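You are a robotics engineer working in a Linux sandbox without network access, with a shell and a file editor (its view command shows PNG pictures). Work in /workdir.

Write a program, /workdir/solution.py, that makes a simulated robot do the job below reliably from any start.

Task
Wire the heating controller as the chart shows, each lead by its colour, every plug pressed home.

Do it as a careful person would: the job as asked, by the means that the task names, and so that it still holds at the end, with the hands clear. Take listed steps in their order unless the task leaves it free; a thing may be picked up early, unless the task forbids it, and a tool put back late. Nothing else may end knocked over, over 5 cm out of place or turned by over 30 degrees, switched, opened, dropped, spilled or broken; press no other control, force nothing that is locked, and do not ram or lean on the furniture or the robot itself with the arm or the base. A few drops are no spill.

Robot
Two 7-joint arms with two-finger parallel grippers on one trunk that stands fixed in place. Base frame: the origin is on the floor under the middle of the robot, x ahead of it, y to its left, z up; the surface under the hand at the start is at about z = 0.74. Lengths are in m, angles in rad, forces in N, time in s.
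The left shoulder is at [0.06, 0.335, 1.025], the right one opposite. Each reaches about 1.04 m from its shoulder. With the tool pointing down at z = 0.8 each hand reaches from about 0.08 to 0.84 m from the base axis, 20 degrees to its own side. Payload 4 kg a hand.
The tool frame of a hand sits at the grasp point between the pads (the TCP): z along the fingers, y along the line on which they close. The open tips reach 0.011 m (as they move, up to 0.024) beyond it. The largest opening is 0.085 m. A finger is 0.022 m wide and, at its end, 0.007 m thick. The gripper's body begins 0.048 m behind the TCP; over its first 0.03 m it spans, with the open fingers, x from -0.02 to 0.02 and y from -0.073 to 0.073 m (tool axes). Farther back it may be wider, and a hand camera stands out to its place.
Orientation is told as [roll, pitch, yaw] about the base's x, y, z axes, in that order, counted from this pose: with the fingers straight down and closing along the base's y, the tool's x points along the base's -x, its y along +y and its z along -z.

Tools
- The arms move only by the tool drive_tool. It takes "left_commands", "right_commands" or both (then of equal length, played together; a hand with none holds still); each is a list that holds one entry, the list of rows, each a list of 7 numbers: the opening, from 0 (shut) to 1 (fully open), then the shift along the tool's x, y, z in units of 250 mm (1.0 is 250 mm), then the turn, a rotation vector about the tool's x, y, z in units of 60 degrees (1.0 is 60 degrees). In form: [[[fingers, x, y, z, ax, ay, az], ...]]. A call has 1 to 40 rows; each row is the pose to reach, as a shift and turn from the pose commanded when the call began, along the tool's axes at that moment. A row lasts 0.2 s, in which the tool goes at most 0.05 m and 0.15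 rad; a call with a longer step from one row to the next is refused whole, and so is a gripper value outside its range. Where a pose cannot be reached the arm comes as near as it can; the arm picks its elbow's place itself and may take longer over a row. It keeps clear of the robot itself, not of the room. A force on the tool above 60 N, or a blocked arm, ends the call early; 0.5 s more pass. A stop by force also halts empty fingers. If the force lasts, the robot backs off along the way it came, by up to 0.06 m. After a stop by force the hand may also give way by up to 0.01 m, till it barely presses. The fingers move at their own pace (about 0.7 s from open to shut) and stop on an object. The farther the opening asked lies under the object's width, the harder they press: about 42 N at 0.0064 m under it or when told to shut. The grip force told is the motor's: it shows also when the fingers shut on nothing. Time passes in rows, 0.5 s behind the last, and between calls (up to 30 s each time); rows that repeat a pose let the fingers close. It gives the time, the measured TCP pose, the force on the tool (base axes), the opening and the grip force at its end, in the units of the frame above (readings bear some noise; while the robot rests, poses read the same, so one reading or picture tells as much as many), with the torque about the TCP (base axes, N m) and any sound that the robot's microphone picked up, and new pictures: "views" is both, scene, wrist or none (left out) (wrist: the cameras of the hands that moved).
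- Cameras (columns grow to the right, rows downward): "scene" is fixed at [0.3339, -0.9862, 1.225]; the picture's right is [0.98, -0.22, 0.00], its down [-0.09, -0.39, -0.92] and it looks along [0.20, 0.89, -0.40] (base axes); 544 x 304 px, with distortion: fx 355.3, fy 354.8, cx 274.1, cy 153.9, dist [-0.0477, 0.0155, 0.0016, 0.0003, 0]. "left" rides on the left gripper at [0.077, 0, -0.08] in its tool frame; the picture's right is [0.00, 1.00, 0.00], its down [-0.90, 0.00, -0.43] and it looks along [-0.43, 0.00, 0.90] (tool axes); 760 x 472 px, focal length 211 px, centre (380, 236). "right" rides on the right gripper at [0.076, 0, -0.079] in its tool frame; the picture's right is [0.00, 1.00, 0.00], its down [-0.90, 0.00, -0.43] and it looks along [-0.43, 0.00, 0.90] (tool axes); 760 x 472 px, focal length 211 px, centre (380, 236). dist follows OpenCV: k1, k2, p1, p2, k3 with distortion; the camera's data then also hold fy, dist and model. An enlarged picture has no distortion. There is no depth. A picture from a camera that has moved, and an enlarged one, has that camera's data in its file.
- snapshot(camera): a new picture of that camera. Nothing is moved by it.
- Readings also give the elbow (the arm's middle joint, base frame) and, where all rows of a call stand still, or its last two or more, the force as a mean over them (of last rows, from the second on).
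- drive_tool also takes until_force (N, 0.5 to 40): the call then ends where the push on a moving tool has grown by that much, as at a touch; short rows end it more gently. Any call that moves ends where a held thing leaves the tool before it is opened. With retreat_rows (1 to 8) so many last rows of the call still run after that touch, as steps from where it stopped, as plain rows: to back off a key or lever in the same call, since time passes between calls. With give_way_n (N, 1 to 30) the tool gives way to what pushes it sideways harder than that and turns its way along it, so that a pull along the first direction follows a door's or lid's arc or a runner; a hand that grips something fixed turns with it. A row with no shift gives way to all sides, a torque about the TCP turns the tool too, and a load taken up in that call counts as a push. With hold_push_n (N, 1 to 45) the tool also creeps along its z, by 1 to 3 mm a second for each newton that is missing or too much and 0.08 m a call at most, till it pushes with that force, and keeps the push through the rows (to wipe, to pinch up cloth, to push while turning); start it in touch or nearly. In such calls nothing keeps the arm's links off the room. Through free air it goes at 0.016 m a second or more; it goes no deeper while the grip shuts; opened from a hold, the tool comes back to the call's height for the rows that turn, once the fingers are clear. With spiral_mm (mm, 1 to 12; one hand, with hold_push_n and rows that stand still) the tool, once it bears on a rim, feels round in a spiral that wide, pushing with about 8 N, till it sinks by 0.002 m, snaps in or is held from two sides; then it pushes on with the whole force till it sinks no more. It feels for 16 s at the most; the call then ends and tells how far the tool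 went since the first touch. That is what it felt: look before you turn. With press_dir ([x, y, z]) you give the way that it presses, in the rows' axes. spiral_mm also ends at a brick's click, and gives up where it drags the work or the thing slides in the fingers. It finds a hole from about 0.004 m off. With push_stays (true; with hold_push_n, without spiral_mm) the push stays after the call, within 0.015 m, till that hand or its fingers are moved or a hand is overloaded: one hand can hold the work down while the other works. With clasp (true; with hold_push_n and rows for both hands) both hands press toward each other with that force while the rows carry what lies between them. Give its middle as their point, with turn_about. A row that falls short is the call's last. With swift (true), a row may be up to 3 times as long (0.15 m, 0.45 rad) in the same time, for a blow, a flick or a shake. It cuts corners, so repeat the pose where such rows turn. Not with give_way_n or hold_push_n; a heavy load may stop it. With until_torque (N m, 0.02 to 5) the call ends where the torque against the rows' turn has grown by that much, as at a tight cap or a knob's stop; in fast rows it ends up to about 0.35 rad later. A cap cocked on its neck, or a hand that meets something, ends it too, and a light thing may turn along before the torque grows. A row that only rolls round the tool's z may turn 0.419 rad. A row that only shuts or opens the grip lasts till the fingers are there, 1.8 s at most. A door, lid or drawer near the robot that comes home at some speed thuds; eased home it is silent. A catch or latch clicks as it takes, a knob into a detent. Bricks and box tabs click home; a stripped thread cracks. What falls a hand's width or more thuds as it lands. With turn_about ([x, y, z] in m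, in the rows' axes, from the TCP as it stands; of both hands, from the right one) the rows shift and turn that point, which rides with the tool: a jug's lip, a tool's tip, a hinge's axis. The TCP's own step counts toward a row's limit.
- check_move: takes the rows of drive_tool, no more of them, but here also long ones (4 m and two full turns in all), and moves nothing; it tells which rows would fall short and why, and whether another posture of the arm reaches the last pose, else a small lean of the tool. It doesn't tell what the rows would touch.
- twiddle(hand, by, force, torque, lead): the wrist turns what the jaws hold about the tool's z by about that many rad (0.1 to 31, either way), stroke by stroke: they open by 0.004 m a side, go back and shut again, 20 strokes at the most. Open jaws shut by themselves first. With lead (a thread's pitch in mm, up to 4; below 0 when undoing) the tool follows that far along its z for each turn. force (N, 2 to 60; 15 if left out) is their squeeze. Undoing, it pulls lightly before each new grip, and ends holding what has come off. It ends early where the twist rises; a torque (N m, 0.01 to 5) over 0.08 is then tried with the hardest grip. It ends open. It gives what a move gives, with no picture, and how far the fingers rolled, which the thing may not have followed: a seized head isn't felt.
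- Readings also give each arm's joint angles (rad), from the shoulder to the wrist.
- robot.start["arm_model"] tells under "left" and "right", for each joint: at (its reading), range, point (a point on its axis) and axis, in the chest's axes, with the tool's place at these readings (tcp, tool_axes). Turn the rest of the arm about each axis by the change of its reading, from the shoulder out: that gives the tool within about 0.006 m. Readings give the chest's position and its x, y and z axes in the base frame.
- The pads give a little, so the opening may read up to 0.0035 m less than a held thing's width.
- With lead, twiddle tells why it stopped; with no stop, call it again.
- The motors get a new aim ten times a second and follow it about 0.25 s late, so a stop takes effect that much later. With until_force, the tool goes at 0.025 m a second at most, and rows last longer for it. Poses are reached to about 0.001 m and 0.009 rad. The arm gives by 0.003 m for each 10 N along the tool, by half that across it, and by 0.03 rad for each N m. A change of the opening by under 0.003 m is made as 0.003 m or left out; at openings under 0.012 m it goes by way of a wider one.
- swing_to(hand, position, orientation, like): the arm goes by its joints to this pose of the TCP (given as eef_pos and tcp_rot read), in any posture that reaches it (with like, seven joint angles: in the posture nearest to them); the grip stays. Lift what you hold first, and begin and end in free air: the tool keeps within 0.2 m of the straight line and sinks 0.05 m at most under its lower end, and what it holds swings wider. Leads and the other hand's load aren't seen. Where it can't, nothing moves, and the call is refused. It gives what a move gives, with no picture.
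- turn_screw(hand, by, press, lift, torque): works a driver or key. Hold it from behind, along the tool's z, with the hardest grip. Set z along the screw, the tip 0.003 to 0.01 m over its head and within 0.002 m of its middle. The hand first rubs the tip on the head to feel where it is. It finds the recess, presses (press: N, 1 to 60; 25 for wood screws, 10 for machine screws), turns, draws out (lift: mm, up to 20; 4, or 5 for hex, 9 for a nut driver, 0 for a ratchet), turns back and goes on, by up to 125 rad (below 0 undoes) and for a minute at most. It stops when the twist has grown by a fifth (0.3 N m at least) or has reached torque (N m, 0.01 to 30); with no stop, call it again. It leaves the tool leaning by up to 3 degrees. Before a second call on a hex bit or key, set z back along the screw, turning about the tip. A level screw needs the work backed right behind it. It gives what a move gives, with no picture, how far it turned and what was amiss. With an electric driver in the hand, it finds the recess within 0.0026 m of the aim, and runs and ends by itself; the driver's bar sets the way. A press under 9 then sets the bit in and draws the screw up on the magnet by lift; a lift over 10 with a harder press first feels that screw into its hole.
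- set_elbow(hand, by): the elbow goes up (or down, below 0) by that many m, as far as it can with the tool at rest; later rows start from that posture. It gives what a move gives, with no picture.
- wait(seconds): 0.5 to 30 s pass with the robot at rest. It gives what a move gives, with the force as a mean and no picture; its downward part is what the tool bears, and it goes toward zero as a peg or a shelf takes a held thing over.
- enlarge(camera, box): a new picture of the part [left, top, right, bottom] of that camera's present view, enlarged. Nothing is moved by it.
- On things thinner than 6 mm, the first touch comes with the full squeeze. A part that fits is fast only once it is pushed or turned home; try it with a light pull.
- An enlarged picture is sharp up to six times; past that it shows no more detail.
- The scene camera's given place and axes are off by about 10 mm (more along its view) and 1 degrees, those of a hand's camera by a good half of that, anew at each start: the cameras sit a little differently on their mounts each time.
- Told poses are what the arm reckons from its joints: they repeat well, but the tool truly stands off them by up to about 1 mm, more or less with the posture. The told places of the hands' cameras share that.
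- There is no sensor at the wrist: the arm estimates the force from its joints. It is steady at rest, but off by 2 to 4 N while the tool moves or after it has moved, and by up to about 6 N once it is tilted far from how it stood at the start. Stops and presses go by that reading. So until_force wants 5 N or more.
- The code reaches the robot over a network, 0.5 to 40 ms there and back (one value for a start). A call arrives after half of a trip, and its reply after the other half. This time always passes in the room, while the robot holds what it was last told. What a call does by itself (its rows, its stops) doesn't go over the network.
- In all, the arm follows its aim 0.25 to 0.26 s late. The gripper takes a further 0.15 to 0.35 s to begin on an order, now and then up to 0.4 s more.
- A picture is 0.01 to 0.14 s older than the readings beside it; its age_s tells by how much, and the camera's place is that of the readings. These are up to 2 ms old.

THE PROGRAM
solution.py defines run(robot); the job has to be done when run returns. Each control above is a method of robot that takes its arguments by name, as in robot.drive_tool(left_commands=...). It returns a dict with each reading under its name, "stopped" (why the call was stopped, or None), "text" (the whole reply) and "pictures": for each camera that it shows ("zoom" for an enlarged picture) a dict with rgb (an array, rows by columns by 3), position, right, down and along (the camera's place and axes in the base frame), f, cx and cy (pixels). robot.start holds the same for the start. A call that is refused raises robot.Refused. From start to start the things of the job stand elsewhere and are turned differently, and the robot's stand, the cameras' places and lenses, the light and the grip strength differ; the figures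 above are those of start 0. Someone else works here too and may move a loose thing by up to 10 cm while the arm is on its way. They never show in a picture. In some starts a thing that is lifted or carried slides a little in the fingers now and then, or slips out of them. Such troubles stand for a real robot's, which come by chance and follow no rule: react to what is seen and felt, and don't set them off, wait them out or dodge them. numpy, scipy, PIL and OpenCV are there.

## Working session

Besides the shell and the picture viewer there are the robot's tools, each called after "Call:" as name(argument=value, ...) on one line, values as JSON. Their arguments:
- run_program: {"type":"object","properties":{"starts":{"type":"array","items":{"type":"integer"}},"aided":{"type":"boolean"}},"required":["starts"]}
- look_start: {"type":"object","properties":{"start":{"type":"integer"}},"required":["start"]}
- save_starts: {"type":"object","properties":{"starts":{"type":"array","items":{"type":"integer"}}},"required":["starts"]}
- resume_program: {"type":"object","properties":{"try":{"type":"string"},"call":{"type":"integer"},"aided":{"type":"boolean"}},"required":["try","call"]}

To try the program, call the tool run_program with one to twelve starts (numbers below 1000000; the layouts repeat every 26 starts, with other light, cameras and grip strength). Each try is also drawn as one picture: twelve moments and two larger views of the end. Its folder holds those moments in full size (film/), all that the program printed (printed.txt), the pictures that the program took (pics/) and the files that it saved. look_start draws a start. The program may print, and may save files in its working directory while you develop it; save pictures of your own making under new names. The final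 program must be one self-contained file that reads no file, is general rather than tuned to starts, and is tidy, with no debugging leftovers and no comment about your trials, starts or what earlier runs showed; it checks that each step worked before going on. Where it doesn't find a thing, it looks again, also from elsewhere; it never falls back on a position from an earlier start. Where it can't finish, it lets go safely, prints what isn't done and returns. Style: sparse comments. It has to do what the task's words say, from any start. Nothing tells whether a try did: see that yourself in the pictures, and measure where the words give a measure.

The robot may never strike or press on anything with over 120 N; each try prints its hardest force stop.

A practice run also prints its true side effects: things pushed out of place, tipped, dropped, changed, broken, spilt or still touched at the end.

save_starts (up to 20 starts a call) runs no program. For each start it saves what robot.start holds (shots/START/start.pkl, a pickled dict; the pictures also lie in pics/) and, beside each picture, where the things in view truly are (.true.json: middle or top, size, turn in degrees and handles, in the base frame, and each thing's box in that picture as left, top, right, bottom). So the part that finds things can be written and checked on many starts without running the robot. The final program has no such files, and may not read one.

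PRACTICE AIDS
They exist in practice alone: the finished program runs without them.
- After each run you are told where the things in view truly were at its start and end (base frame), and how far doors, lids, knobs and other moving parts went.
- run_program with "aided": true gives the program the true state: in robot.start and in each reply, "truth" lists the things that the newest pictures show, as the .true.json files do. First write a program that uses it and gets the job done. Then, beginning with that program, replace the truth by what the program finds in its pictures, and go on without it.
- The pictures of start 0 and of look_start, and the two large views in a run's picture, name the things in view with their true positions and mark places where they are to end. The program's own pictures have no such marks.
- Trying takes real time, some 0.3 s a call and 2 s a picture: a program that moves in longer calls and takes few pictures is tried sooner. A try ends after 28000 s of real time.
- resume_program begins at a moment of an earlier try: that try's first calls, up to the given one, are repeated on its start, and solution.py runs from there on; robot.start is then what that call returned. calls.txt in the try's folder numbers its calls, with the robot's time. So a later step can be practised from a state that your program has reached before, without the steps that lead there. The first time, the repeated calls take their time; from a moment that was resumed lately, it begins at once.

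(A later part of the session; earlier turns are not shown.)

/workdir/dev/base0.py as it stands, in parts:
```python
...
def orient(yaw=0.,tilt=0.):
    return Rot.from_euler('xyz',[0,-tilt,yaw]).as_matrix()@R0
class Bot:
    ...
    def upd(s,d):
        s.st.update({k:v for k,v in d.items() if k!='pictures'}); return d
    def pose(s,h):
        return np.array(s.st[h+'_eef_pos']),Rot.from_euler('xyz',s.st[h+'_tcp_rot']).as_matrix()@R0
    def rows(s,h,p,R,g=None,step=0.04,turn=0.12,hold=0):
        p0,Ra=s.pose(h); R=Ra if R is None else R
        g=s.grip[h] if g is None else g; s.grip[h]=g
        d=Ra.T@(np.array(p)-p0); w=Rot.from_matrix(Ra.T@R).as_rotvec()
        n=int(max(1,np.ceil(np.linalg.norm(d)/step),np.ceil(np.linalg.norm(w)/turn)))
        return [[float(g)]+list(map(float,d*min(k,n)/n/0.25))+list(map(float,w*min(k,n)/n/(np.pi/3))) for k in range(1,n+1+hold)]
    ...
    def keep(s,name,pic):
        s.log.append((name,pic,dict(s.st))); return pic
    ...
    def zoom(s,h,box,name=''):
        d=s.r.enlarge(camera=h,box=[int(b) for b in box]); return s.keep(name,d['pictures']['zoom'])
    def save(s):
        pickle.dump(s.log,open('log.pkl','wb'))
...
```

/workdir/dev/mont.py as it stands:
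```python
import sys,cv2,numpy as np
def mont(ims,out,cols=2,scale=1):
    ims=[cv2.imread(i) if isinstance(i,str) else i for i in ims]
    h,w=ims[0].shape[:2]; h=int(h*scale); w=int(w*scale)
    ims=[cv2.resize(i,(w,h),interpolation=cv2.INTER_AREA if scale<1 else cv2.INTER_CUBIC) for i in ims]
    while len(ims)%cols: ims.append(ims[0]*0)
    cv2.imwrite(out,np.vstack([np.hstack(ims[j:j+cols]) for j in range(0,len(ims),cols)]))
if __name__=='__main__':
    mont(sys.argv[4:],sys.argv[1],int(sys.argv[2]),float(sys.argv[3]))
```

View /workdir/tmp/a.png

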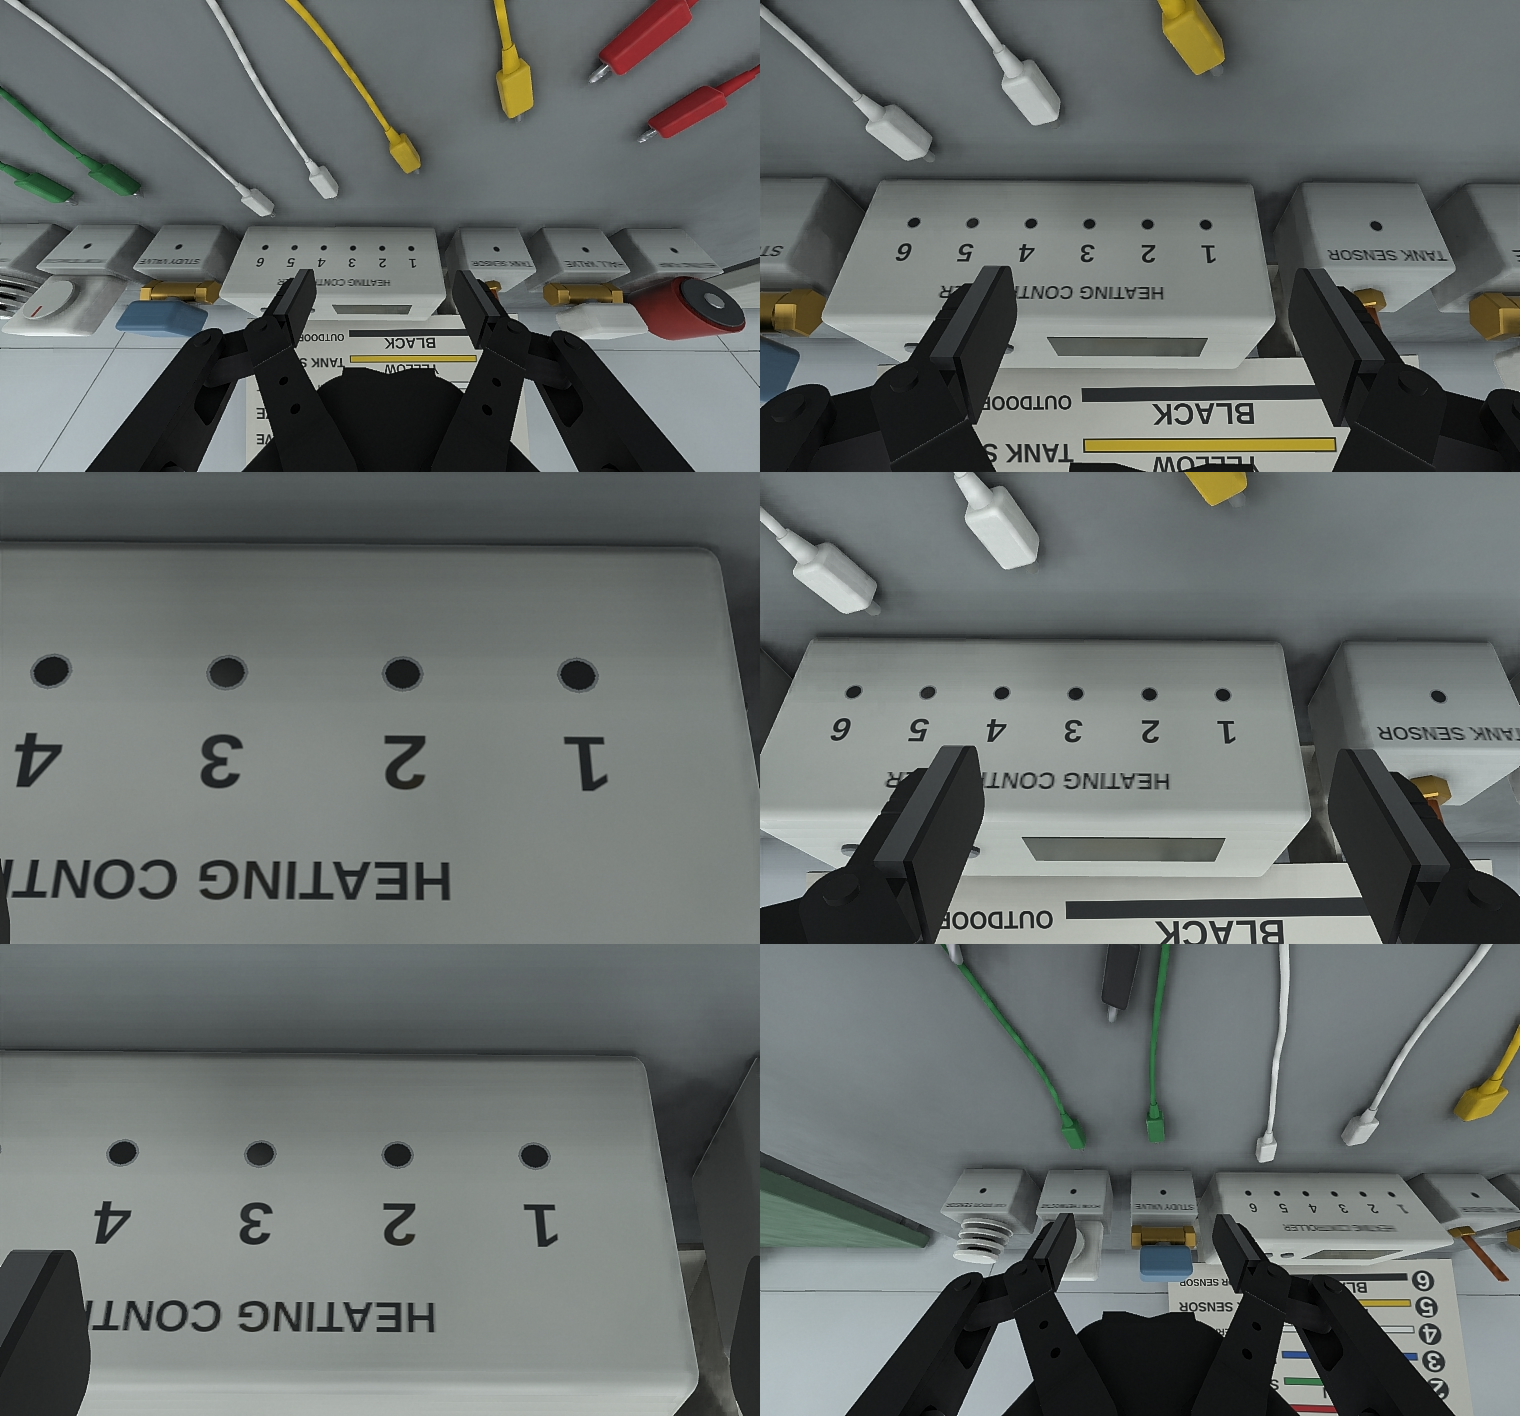

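View /workdir/tmp/b.png

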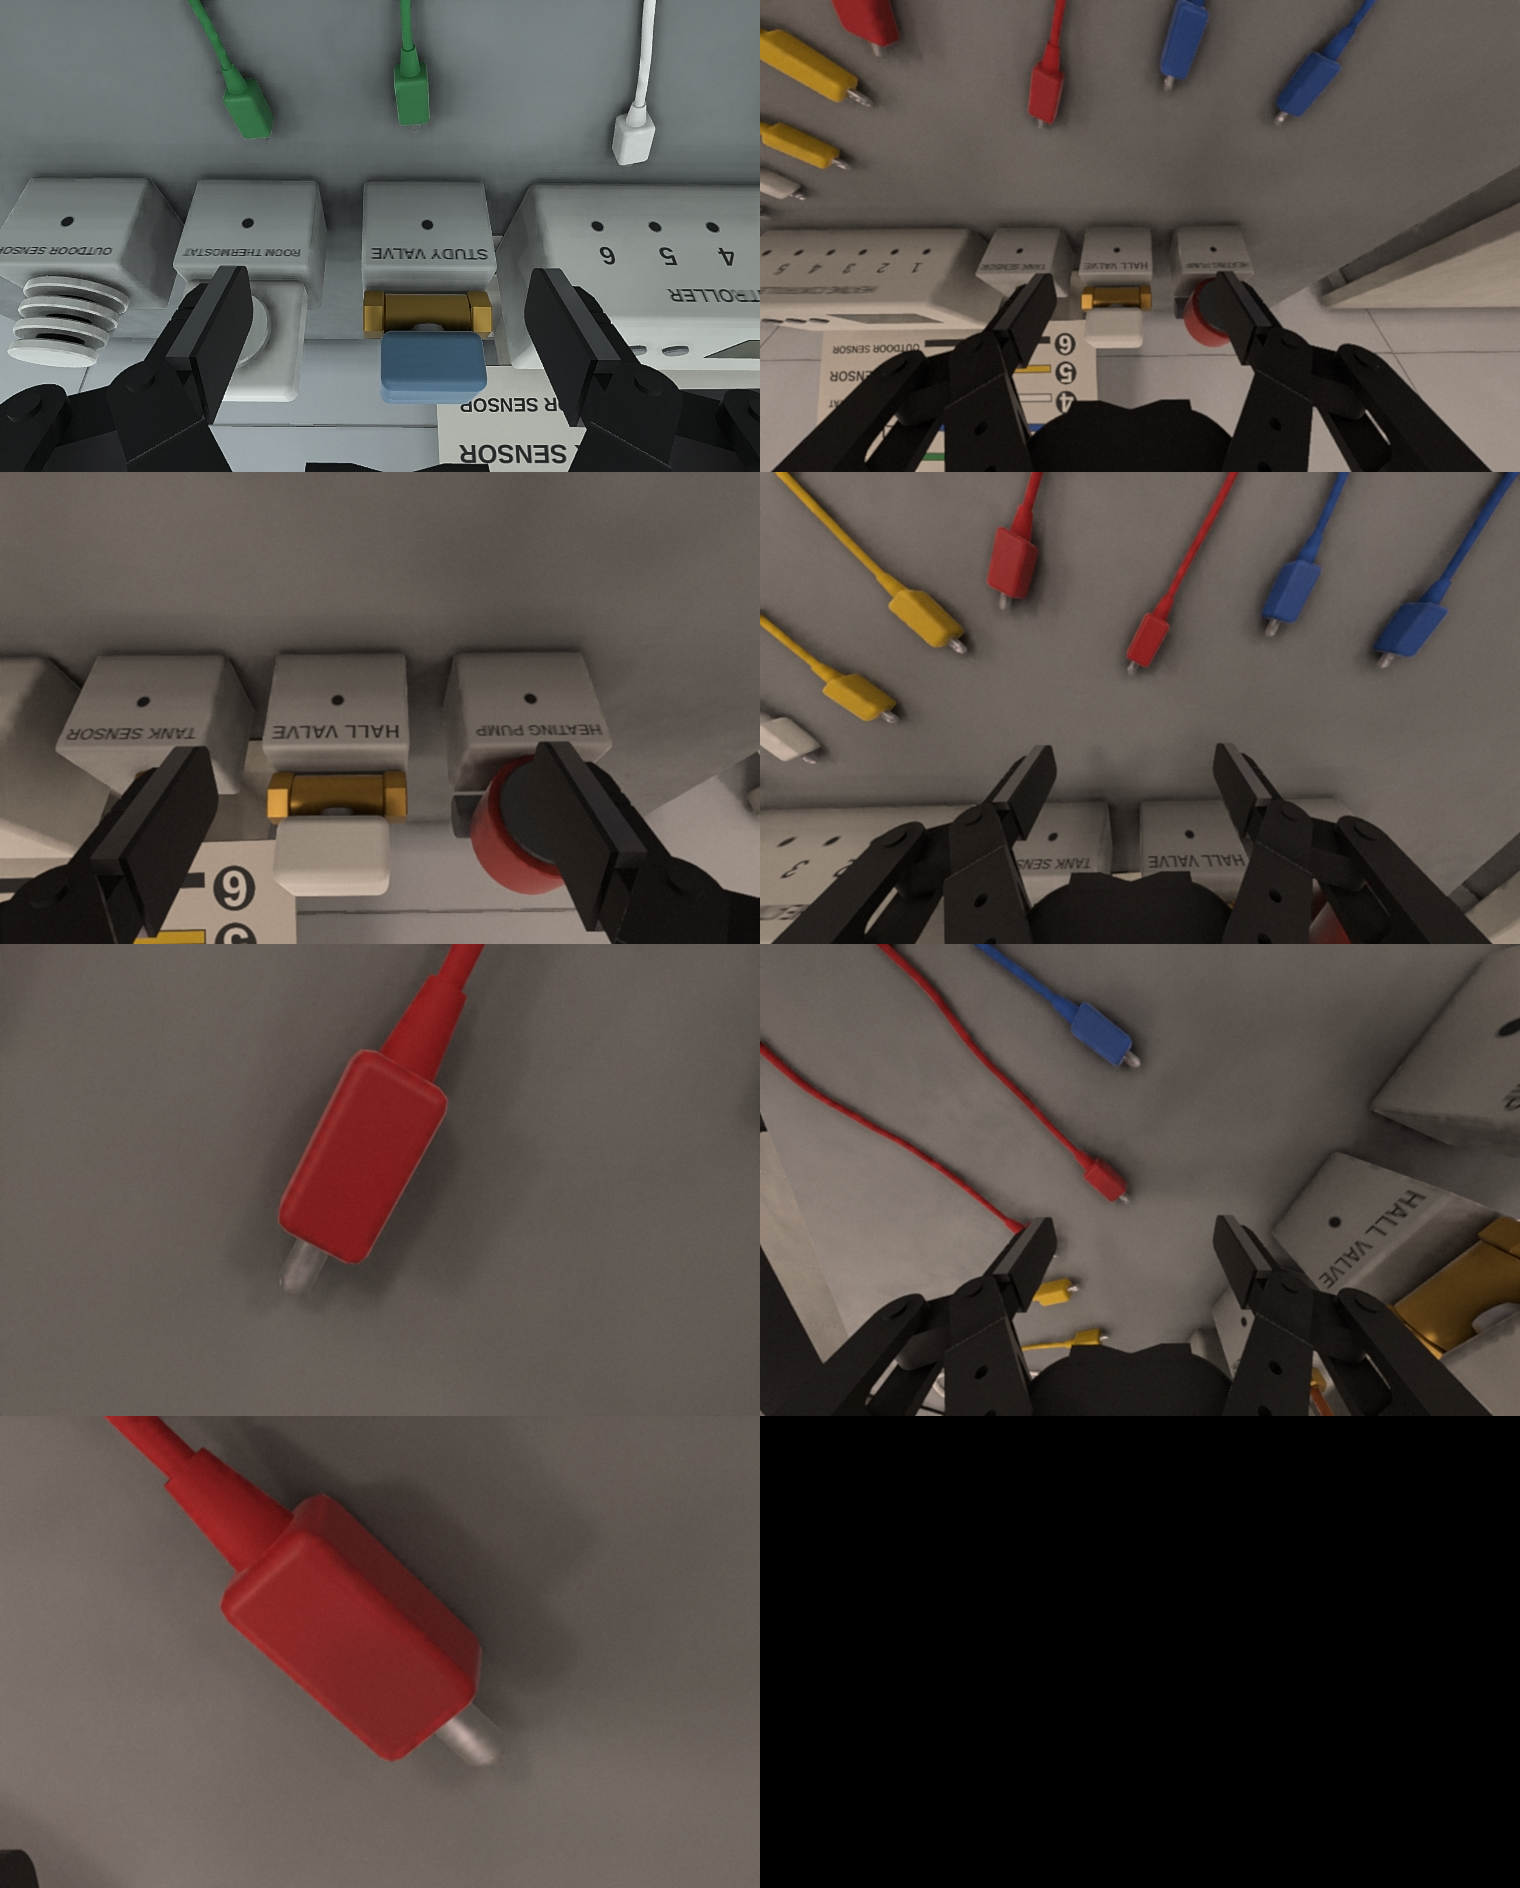

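```bash
cd /workdir; python3 -c "
import json,pickle,numpy as np,cv2,sys
sys.path.insert(0,'dev')
from mont import mont
from scipy.spatial.transform import Rotation as Rot
R0=np.diag([-1.,1.,-1.])
for i in range(26):
    d=pickle.load(open(f'shots/{i}/start.pkl','rb'))
    s=''
    for h in ['left','right']:
        c=d['pictures'][h]
        R=Rot.from_euler('xyz',d[h+'_tcp_rot']).as_matrix()@R0
        s+=f\" {h} {c['rgb'].shape} f{c['f']} {c['cx']} {c['cy']} {c.get('model')} pos{np.round(R.T@(c['position']-d[h+'_eef_pos']),4)} al{np.round(R.T@c['along'],3)} rot{d[h+'_tcp_rot']}\"
    print(i,s)
mont([cv2.imread(f'shots/{i}/pics/000_{h}.png')[::-1,::-1][100:] for i in range(0,6) for h in ['left','right']],'tmp/a.png',2,1)
"
```

```text
0  left (472, 760, 3) f210.6 380.0 236.0 None pos[ 0.0764  0.0007 -0.0803] al[-0.43   0.     0.903] rot[0.0, -0.002, -0.002] right (472, 760, 3) f210.6 380.0 236.0 None pos[ 0.0757  0.0002 -0.0786] al[-0.431  0.001  0.902] rot[0.0, 0.0, -0.002]
1  left (472, 760, 3) f210.6 380.0 236.0 None pos[ 0.0772 -0.0006 -0.08  ] al[-0.428 -0.001  0.904] rot[0.0, 0.0, 0.0] right (472, 760, 3) f210.6 380.0 236.0 None pos[ 0.0772  0.0001 -0.08  ] al[-0.428 -0.001  0.904] rot[0.0, -0.002, 0.0]
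2  left (472, 760, 3) f210.6 380.0 236.0 None pos[ 0.077  -0.0006 -0.0801] al[-0.432 -0.     0.902] rot[0.0, 0.0, 0.0] right (472, 760, 3) f210.6 380.0 236.0 None pos[ 0.0776  0.0001 -0.0797] al[-0.431 -0.001  0.902] rot[0.002, -0.002, 0.002]
3  left (472, 760, 3) f210.6 380.0 236.0 None pos[ 0.0764  0.0001 -0.0801] al[-0.429  0.     0.903] rot[0.0, 0.0, 0.0] right (472, 760, 3) f210.6 380.0 236.0 None pos[ 0.0768 -0.0003 -0.0799] al[-0.429  0.001  0.903] rot[0.0, 0.0, -0.002]
4  left (472, 760, 3) f210.6 380.0 236.0 None pos[ 0.0778 -0.0006 -0.0803] al[-0.43   0.001  0.903] rot[0.0, 0.0, 0.0] right (472, 760, 3) f210.6 380.0 236.0 None pos[ 0.0774  0.0003 -0.0801] al[-0.43   0.001  0.903] rot[-0.002, -0.003, 0.0]
5  left (472, 760, 3) f210.6 380.0 236.0 None pos[ 0.0764  0.0001 -0.0802] al[-0.428 -0.001  0.904] rot[0.0, -0.002, 0.0] right (472, 760, 3) f210.6 380.0 236.0 None pos[ 0.0765 -0.0004 -0.0798] al[-0.429 -0.001  0.903] rot[0.0, 0.0, 0.0]
6  left (472, 760, 3) f210.6 380.0 236.0 None pos[ 0.0763  0.0003 -0.0802] al[-0.431  0.     0.902] rot[0.002, -0.003, -0.002] right (472, 760, 3) f210.6 380.0 236.0 None pos[ 0.0764  0.0001 -0.08  ] al[-0.431 -0.     0.902] rot[0.0, 0.0, 0.0]
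7  left (472, 760, 3) f210.6 380.0 236.0 None pos[ 0.0775  0.     -0.0807] al[-0.43   0.001  0.903] rot[0.0, 0.0, 0.0] right (472, 760, 3) f210.6 380.0 236.0 None pos[ 0.0769  0.0005 -0.0799] al[-0.431  0.     0.902] rot[-0.002, -0.001, 0.0]
8  left (472, 760, 3) f210.6 380.0 236.0 None pos[ 0.0768  0.0011 -0.0802] al[-0.431 -0.001  0.902] rot[0.0, 0.0, 0.0] right (472, 760, 3) f210.6 380.0 236.0 None pos[ 0.0765  0.0005 -0.0796] al[-0.432 -0.     0.902] rot[0.0, 0.002, -0.002]
9  left (472, 760, 3) f210.6 380.0 236.0 None pos[ 0.0773  0.0006 -0.0803] al[-0.432  0.001  0.902] rot[-0.002, -0.003, 0.0] right (472, 760, 3) f210.6 380.0 236.0 None pos[ 0.0768  0.0002 -0.0796] al[-0.432  0.001  0.902] rot[0.0, 0.002, -0.002]
10  left (472, 760, 3) f210.6 380.0 236.0 None pos[ 0.0773  0.0002 -0.0803] al[-0.431 -0.001  0.902] rot[0.0, 0.0, 0.0] right (472, 760, 3) f210.6 380.0 236.0 None pos[ 0.0761  0.0004 -0.0788] al[-0.431  0.001  0.903] rot[-0.002, 0.0, 0.0]
11  left (472, 760, 3) f210.6 380.0 236.0 None pos[ 0.0767  0.0008 -0.0802] al[-0.429 -0.001  0.903] rot[0.0, 0.0, 0.0] right (472, 760, 3) f210.6 380.0 236.0 None pos[ 0.0767  0.0006 -0.0798] al[-0.429 -0.001  0.903] rot[0.0, 0.0, 0.0]
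12  left (472, 760, 3) f210.6 380.0 236.0 None pos[ 0.078   0.0004 -0.0802] al[-0.43  -0.001  0.903] rot[0.0, 0.0, 0.0] right (472, 760, 3) f210.6 380.0 236.0 None pos[ 0.0767  0.0009 -0.0799] al[-0.43  -0.001  0.903] rot[0.0, 0.0, 0.0]
13  left (472, 760, 3) f210.6 380.0 236.0 None pos[ 0.0767 -0.0005 -0.08  ] al[-0.429 -0.001  0.903] rot[0.0, -0.002, 0.0] right (472, 760, 3) f210.6 380.0 236.0 None pos[ 0.0774 -0.0006 -0.08  ] al[-0.429 -0.     0.903] rot[0.0, 0.0, 0.0]
14  left (472, 760, 3) f210.6 380.0 236.0 None pos[ 0.0769  0.0007 -0.0801] al[-0.43   0.001  0.903] rot[-0.002, 0.0, 0.002] right (472, 760, 3) f210.6 380.0 236.0 None pos[ 0.0772  0.0003 -0.0796] al[-0.43   0.001  0.903] rot[0.0, 0.0, 0.0]
15  left (472, 760, 3) f210.6 380.0 236.0 None pos[ 0.0761 -0.0001 -0.0804] al[-0.43   0.001  0.903] rot[-0.002, -0.002, 0.0] right (472, 760, 3) f210.6 380.0 236.0 None pos[ 0.0767  0.     -0.0796] al[-0.43   0.     0.903] rot[0.0, 0.0, 0.0]
16  left (472, 760, 3) f210.6 380.0 236.0 None pos[ 0.077  -0.0006 -0.08  ] al[-0.429 -0.     0.903] rot[0.0, 0.0, 0.0] right (472, 760, 3) f210.6 380.0 236.0 None pos[ 0.0776 -0.0006 -0.0797] al[-0.431  0.001  0.902] rot[0.0, 0.0, -0.002]
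17  left (472, 760, 3) f210.6 380.0 236.0 None pos[ 0.0775  0.0004 -0.0806] al[-0.43  -0.     0.903] rot[0.0, 0.0, 0.0] right (472, 760, 3) f210.6 380.0 236.0 None pos[ 0.0769  0.0007 -0.0796] al[-0.429 -0.001  0.903] rot[0.002, -0.003, 0.002]
18  left (472, 760, 3) f210.6 380.0 236.0 None pos[ 0.0773 -0.0011 -0.0802] al[-0.431  0.001  0.903] rot[-0.002, -0.002, -0.004] right (472, 760, 3) f210.6 380.0 236.0 None pos[ 0.0776 -0.0001 -0.0802] al[-0.431  0.     0.902] rot[-0.002, -0.002, 0.0]
19  left (472, 760, 3) f210.6 380.0 236.0 None pos[ 0.0774 -0.0002 -0.08  ] al[-0.43   0.001  0.903] rot[0.0, 0.002, 0.0] right (472, 760, 3) f210.6 380.0 236.0 None pos[ 0.0775  0.0002 -0.0799] al[-0.429  0.     0.903] rot[0.0, 0.0, 0.0]
20  left (472, 760, 3) f210.6 380.0 236.0 None pos[ 0.0776 -0.0003 -0.0801] al[-0.431  0.     0.902] rot[0.0, 0.0, 0.0] right (472, 760, 3) f210.6 380.0 236.0 None pos[ 0.0774  0.0004 -0.08  ] al[-0.43   0.001  0.903] rot[-0.001, -0.002, -0.002]
21  left (472, 760, 3) f210.6 380.0 236.0 None pos[ 0.077  -0.0007 -0.0799] al[-0.431 -0.001  0.902] rot[0.0, 0.0, 0.0] right (472, 760, 3) f210.6 380.0 236.0 None pos[ 0.0772 -0.0003 -0.0799] al[-0.43  -0.001  0.903] rot[0.005, -0.002, -0.005]
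22  left (472, 760, 3) f210.6 380.0 236.0 None pos[ 0.0775 -0.0005 -0.0805] al[-0.43  -0.     0.903] rot[0.0, 0.002, -0.002] right (472, 760, 3) f210.6 380.0 236.0 None pos[ 0.0775  0.0001 -0.0798] al[-0.429 -0.     0.903] rot[-0.002, -0.002, 0.0]
23  left (472, 760, 3) f210.6 380.0 236.0 None pos[ 0.0766  0.0006 -0.0801] al[-0.431 -0.001  0.902] rot[-0.001, 0.0, 0.0] right (472, 760, 3) f210.6 380.0 236.0 None pos[ 0.0761 -0.0002 -0.0799] al[-0.43  -0.002  0.903] rot[0.0, -0.002, 0.0]
24  left (472, 760, 3) f210.6 380.0 236.0 None pos[ 0.0774  0.0002 -0.0802] al[-0.432  0.001  0.902] rot[0.0, 0.002, -0.002] right (472, 760, 3) f210.6 380.0 236.0 None pos[ 0.0769  0.0005 -0.0801] al[-0.431 -0.001  0.902] rot[0.0, 0.0, 0.002]
25  left (472, 760, 3) f210.6 380.0 236.0 None pos[ 0.0775 -0.0003 -0.08  ] al[-0.43  -0.     0.903] rot[0.0, 0.0, 0.0] right (472, 760, 3) f210.6 380.0 236.0 None pos[ 0.0776 -0.0004 -0.0797] al[-0.43   0.     0.903] rot[-0.002, 0.0, -0.002]
```

View /workdir/tmp/a.png

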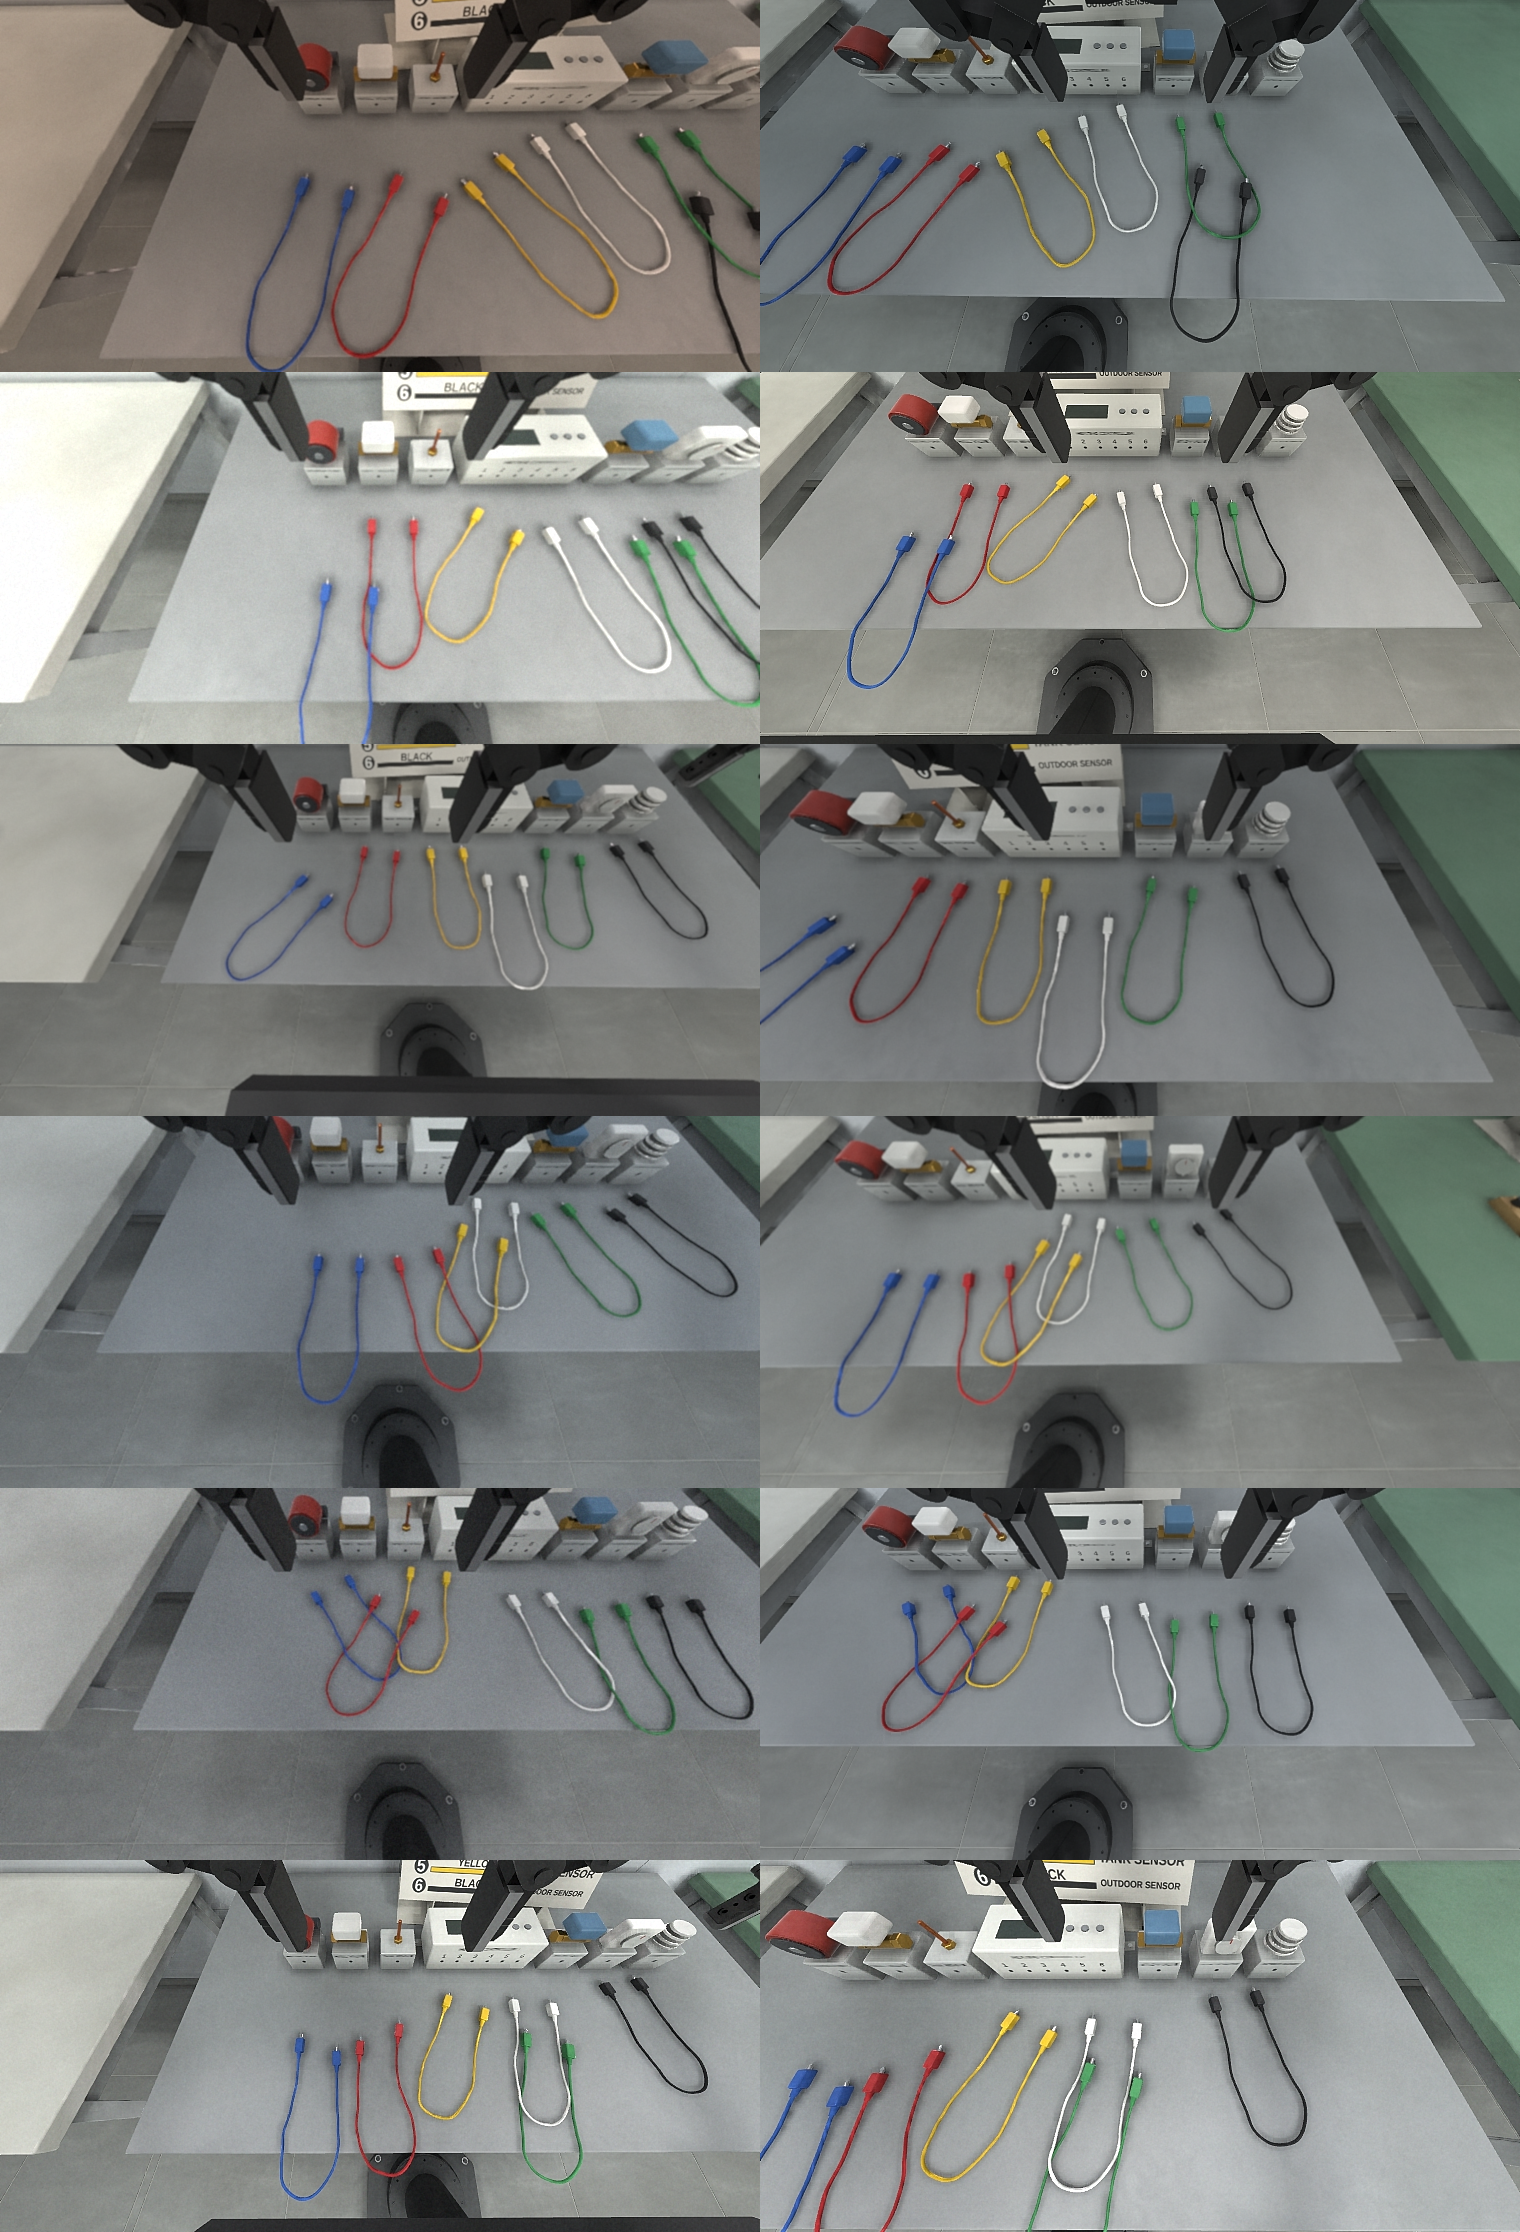

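```bash
cd /workdir; cat dev/base0.py > solution.py; cat >> solution.py <<'EOF'
def run(robot):
    b=Bot(robot)
    D=np.radians
    def both(pl,Rl,pr,Rr):
        L=b.rows('left',pl,Rl); Rr_=b.rows('right',pr,Rr)
        n=max(len(L),len(Rr_))+2
        L+= [L[-1]]*(n-len(L)); Rr_+=[Rr_[-1]]*(n-len(Rr_))
        d=b.upd(robot.drive_tool(left_commands=[L],right_commands=[Rr_],views='wrist'))
        for h,p in(('left',pl),('right',pr)):
            print(h,np.round((b.pose(h)[0]-p)*1000,1),d[h+'_tcp_rot'],d['stopped'])
            b.keep(h,d['pictures'][h])
            b.zoom(h,[190,100,570,336],h+'z')
    y0=(b.pose('left')[0][1]+b.pose('right')[0][1])/2
    both([0.55,y0+0.2,0.95],orient(0,D(30)),[0.55,y0-0.2,0.95],orient(0,D(30)))
    both([0.60,y0+0.2,0.85],orient(0,D(35)),[0.60,y0-0.2,0.85],orient(0,D(35)))
    both([0.60,y0+0.25,0.85],orient(D(-35),D(20)),[0.60,y0-0.25,0.85],orient(D(35),D(20)))
    both([0.60,y0+0.14,0.85],orient(D(35),D(20)),[0.60,y0-0.14,0.85],orient(D(-35),D(20)))
    both([0.60,y0+0.14,0.83],orient(0,D(0)),[0.60,y0-0.14,0.83],orient(0,D(0)))
    b.save()
EOF
```

```text
(no output)
```

Call:
run_program(starts=[0,1,2], aided=true)

```text
start 0: the program ran to its end; ended at 12 s after 15 calls; force stops 0; side effects: none; picture: runs/004_start0/film.png
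truly, at the start (base frame, m): red lead middle [0.4, 0.135, 0.743]; red lead plug middle [0.534, 0.108, 0.747], turned -119.0 degrees; red lead plug middle [0.496, 0.038, 0.747], turned -119.0 degrees; blue lead middle [0.393, 0.259, 0.743]; blue lead plug middle [0.53, 0.264, 0.747], turned -105.0 degrees; blue lead plug middle [0.51, 0.187, 0.747], turned -105.0 degrees; yellow lead middle [0.438, -0.127, 0.743]; yellow lead plug middle [0.521, -0.017, 0.747], turned -54.0 degrees; yellow lead plug middle [0.568, -0.082, 0.747], turned -54.0 degrees; green lead middle [0.477, -0.408, 0.745]; green lead plug middle [0.599, -0.349, 0.747], turned -82.0 degrees; green lead plug middle [0.61, -0.428, 0.747], turned -82.0 degrees; white lead middle [0.49, -0.238, 0.743]; white lead plug middle [0.6, -0.155, 0.747], turned -70.0 degrees; white lead plug middle [0.627, -0.23, 0.747], turned -70.0 degrees; black lead middle [0.356, -0.373, 0.742]
truly, at the end (base frame, m): red lead middle [0.4, 0.135, 0.743]; red lead plug middle [0.534, 0.108, 0.747], turned -119.0 degrees; red lead plug middle [0.496, 0.038, 0.747], turned -119.0 degrees; blue lead middle [0.393, 0.259, 0.743]; blue lead plug middle [0.53, 0.264, 0.747], turned -105.0 degrees; blue lead plug middle [0.51, 0.187, 0.747], turned -105.0 degrees; yellow lead middle [0.438, -0.127, 0.743]; yellow lead plug middle [0.521, -0.017, 0.747], turned -54.0 degrees; yellow lead plug middle [0.568, -0.082, 0.747], turned -54.0 degrees; green lead middle [0.477, -0.408, 0.745]; green lead plug middle [0.599, -0.349, 0.747], turned -82.0 degrees; green lead plug middle [0.61, -0.428, 0.747], turned -82.0 degrees; white lead middle [0.49, -0.238, 0.743]; white lead plug middle [0.6, -0.155, 0.747], turned -70.0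 degrees; white lead plug middle [0.627, -0.23, 0.747], turned -70.0 degrees; black lead middle [0.356, -0.373, 0.742]
left [0.2 0.  0.1] [-0.002, -0.522, 0.0] None
right [-0.5  0.1 -0.2] [-0.002, -0.52, 0.0] None
left [0.1 0.  0.1] [0.003, -0.609, -0.002] None
right [0.7 0.1 0. ] [-0.001, -0.614, 0.0] None
left [-0.1 -0.3  0.4] [0.005, -0.354, -0.609] None
right [ 0.   0.5 -0.2] [0.0, -0.349, 0.612] None
left [-0.5  0.5 -0.2] [0.0, -0.344, 0.607] None
right [ 0.5 -0.2  0.6] [0.002, -0.349, -0.608] None
left [0.2 0.  0.3] [-0.002, -0.004, 0.002] None
right [-0.6 -0.2  0.5] [0.002, -0.001, -0.003] None

start 1: the program ran to its end; ended at 15 s after 15 calls; force stops 0; side effects: none; picture: runs/004_start1/film.png
truly, at the start (base frame, m): red lead middle [0.444, 0.168, 0.743]; red lead plug middle [0.576, 0.203, 0.747], turned -91.0 degrees; red lead plug middle [0.575, 0.123, 0.747], turned -93.0 degrees; blue lead middle [0.326, 0.249, 0.739]; blue lead plug middle [0.459, 0.279, 0.747], turned -94.0 degrees; blue lead plug middle [0.453, 0.199, 0.748], turned -94.0 degrees; yellow lead middle [0.469, 0.041, 0.743]; yellow lead plug middle [0.599, -0.002, 0.747], turned -126.0 degrees; yellow lead plug middle [0.552, -0.067, 0.747], turned -126.0 degrees; green lead middle [0.401, -0.323, 0.743]; green lead plug middle [0.532, -0.285, 0.747], turned -91.0 degrees; green lead plug middle [0.531, -0.365, 0.747], turned -91.0 degrees; white lead middle [0.439, -0.202, 0.743]; white lead plug middle [0.557, -0.133, 0.747], turned -76.0 degrees; white lead plug middle [0.576, -0.21, 0.747], turned -76.0 degrees; black lead middle [0.444, -0.386, 0.744]
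truly, at the end (base frame, m): red lead middle [0.444, 0.168, 0.743]; red lead plug middle [0.576, 0.203, 0.747], turned -91.0 degrees; red lead plug middle [0.575, 0.123, 0.747], turned -93.0 degrees; blue lead middle [0.326, 0.249, 0.739]; blue lead plug middle [0.459, 0.279, 0.747], turned -94.0 degrees; blue lead plug middle [0.453, 0.199, 0.748], turned -94.0 degrees; yellow lead middle [0.469, 0.041, 0.743]; yellow lead plug middle [0.599, -0.002, 0.747], turned -126.0 degrees; yellow lead plug middle [0.552, -0.067, 0.747], turned -126.0 degrees; green lead middle [0.401, -0.323, 0.743]; green lead plug middle [0.532, -0.285, 0.747], turned -91.0 degrees; green lead plug middle [0.531, -0.365, 0.747], turned -91.0 degrees; white lead middle [0.439, -0.202, 0.743]; white lead plug middle [0.557, -0.133, 0.747], turned -76.0 degrees; white lead plug middle [0.576, -0.21, 0.747], turned -76.0 degrees; black lead middle [0.444, -0.386, 0.744]
left [ 0.  -0.7  0.1] [0.002, -0.525, -0.002] None
right [-0.2  0.3  0. ] [-0.002, -0.523, 0.0] None
left [-0.5  0.7 -0.2] [-0.002, -0.604, 0.0] None
right [-0.1  0.1 -0.1] [0.005, -0.607, -0.002] None
left [ 0.6  0.  -0.5] [0.002, -0.352, -0.611] None
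right [-0.3 -0.1 -0.1] [-0.002, -0.352, 0.609] None
left [-0.2  0.2  0.3] [-0.005, -0.355, 0.613] None
right [ 0.3 -0.2 -0.2] [-0.002, -0.353, -0.606] None
left [-0.4 -0.1  0.8] [-0.002, 0.007, 0.003] None
right [ 0.2 -0.2  0.1] [0.002, -0.002, 0.0] None

start 2: the program ran to its end; ended at 13 s after 15 calls; force stops 0; side effects: none; picture: runs/004_start2/film.png
truly, at the start (base frame, m): red lead middle [0.473, 0.248, 0.743]; red lead plug middle [0.609, 0.267, 0.747], turned -99.0 degrees; red lead plug middle [0.596, 0.188, 0.747], turned -99.0 degrees; blue lead middle [0.402, 0.459, 0.743]; blue lead plug middle [0.529, 0.409, 0.747], turned -128.0 degrees; blue lead plug middle [0.48, 0.346, 0.747], turned -128.0 degrees; yellow lead middle [0.474, 0.059, 0.743]; yellow lead plug middle [0.603, 0.104, 0.747], turned -88.0 degrees; yellow lead plug middle [0.606, 0.024, 0.747], turned -88.0 degrees; green lead middle [0.471, -0.184, 0.743]; green lead plug middle [0.608, -0.178, 0.747], turned -105.0 degrees; green lead plug middle [0.588, -0.256, 0.747], turned -105.0 degrees; white lead middle [0.4, -0.056, 0.743]; white lead plug middle [0.533, -0.02, 0.747], turned -92.0 degrees; white lead plug middle [0.53, -0.1, 0.747], turned -92.0 degrees; black lead middle [0.495, -0.421, 0.743]
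truly, at the end (base frame, m): red lead middle [0.473, 0.248, 0.743]; red lead plug middle [0.609, 0.267, 0.747], turned -99.0 degrees; red lead plug middle [0.596, 0.188, 0.747], turned -99.0 degrees; blue lead middle [0.402, 0.459, 0.743]; blue lead plug middle [0.529, 0.409, 0.747], turned -128.0 degrees; blue lead plug middle [0.48, 0.346, 0.747], turned -128.0 degrees; yellow lead middle [0.474, 0.059, 0.743]; yellow lead plug middle [0.603, 0.104, 0.747], turned -88.0 degrees; yellow lead plug middle [0.606, 0.024, 0.747], turned -88.0 degrees; green lead middle [0.471, -0.184, 0.743]; green lead plug middle [0.608, -0.178, 0.747], turned -105.0 degrees; green lead plug middle [0.588, -0.256, 0.747], turned -105.0 degrees; white lead middle [0.4, -0.056, 0.743]; white lead plug middle [0.533, -0.02, 0.747], turned -92.0 degrees; white lead plug middle [0.53, -0.1, 0.747], turned -92.0 degrees; black lead middle [0.495, -0.421, 0.743]
left [ 0.4  0.6 -0.1] [-0.002, -0.524, 0.0] None
right [ 0.  -0.1 -0.2] [0.002, -0.524, 0.0] None
left [-0.6 -0.4  0.3] [0.0, -0.611, 0.003] None
right [ 0.  -0.3 -0.4] [0.0, -0.613, -0.002] None
left [ 0.3 -0.1 -0.1] [0.0, -0.349, -0.609] None
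right [-0.5 -0.   0.1] [0.0, -0.347, 0.609] None
left [-0.5  0.4 -0.1] [0.002, -0.35, 0.606] None
right [0.1 0.5 0.3] [-0.005, -0.349, -0.609] None
left [ 0.2 -0.5 -0.2] [-0.007, -0.002, -0.002] None
right [-0.1  0.1  0.5] [0.002, -0.003, 0.004] None
```

```bash
cd /workdir; python3 -c "
import pickle,sys,cv2
sys.path.insert(0,'dev')
from mont import mont
L=pickle.load(open('runs/004_start1/log.pkl','rb'))
mont([p['rgb'][::-1,::-1,::-1] for n,p,s in L if n in('left','right')][:8],'tmp/a.png',2,1)
"
```

```text
(no output)
```

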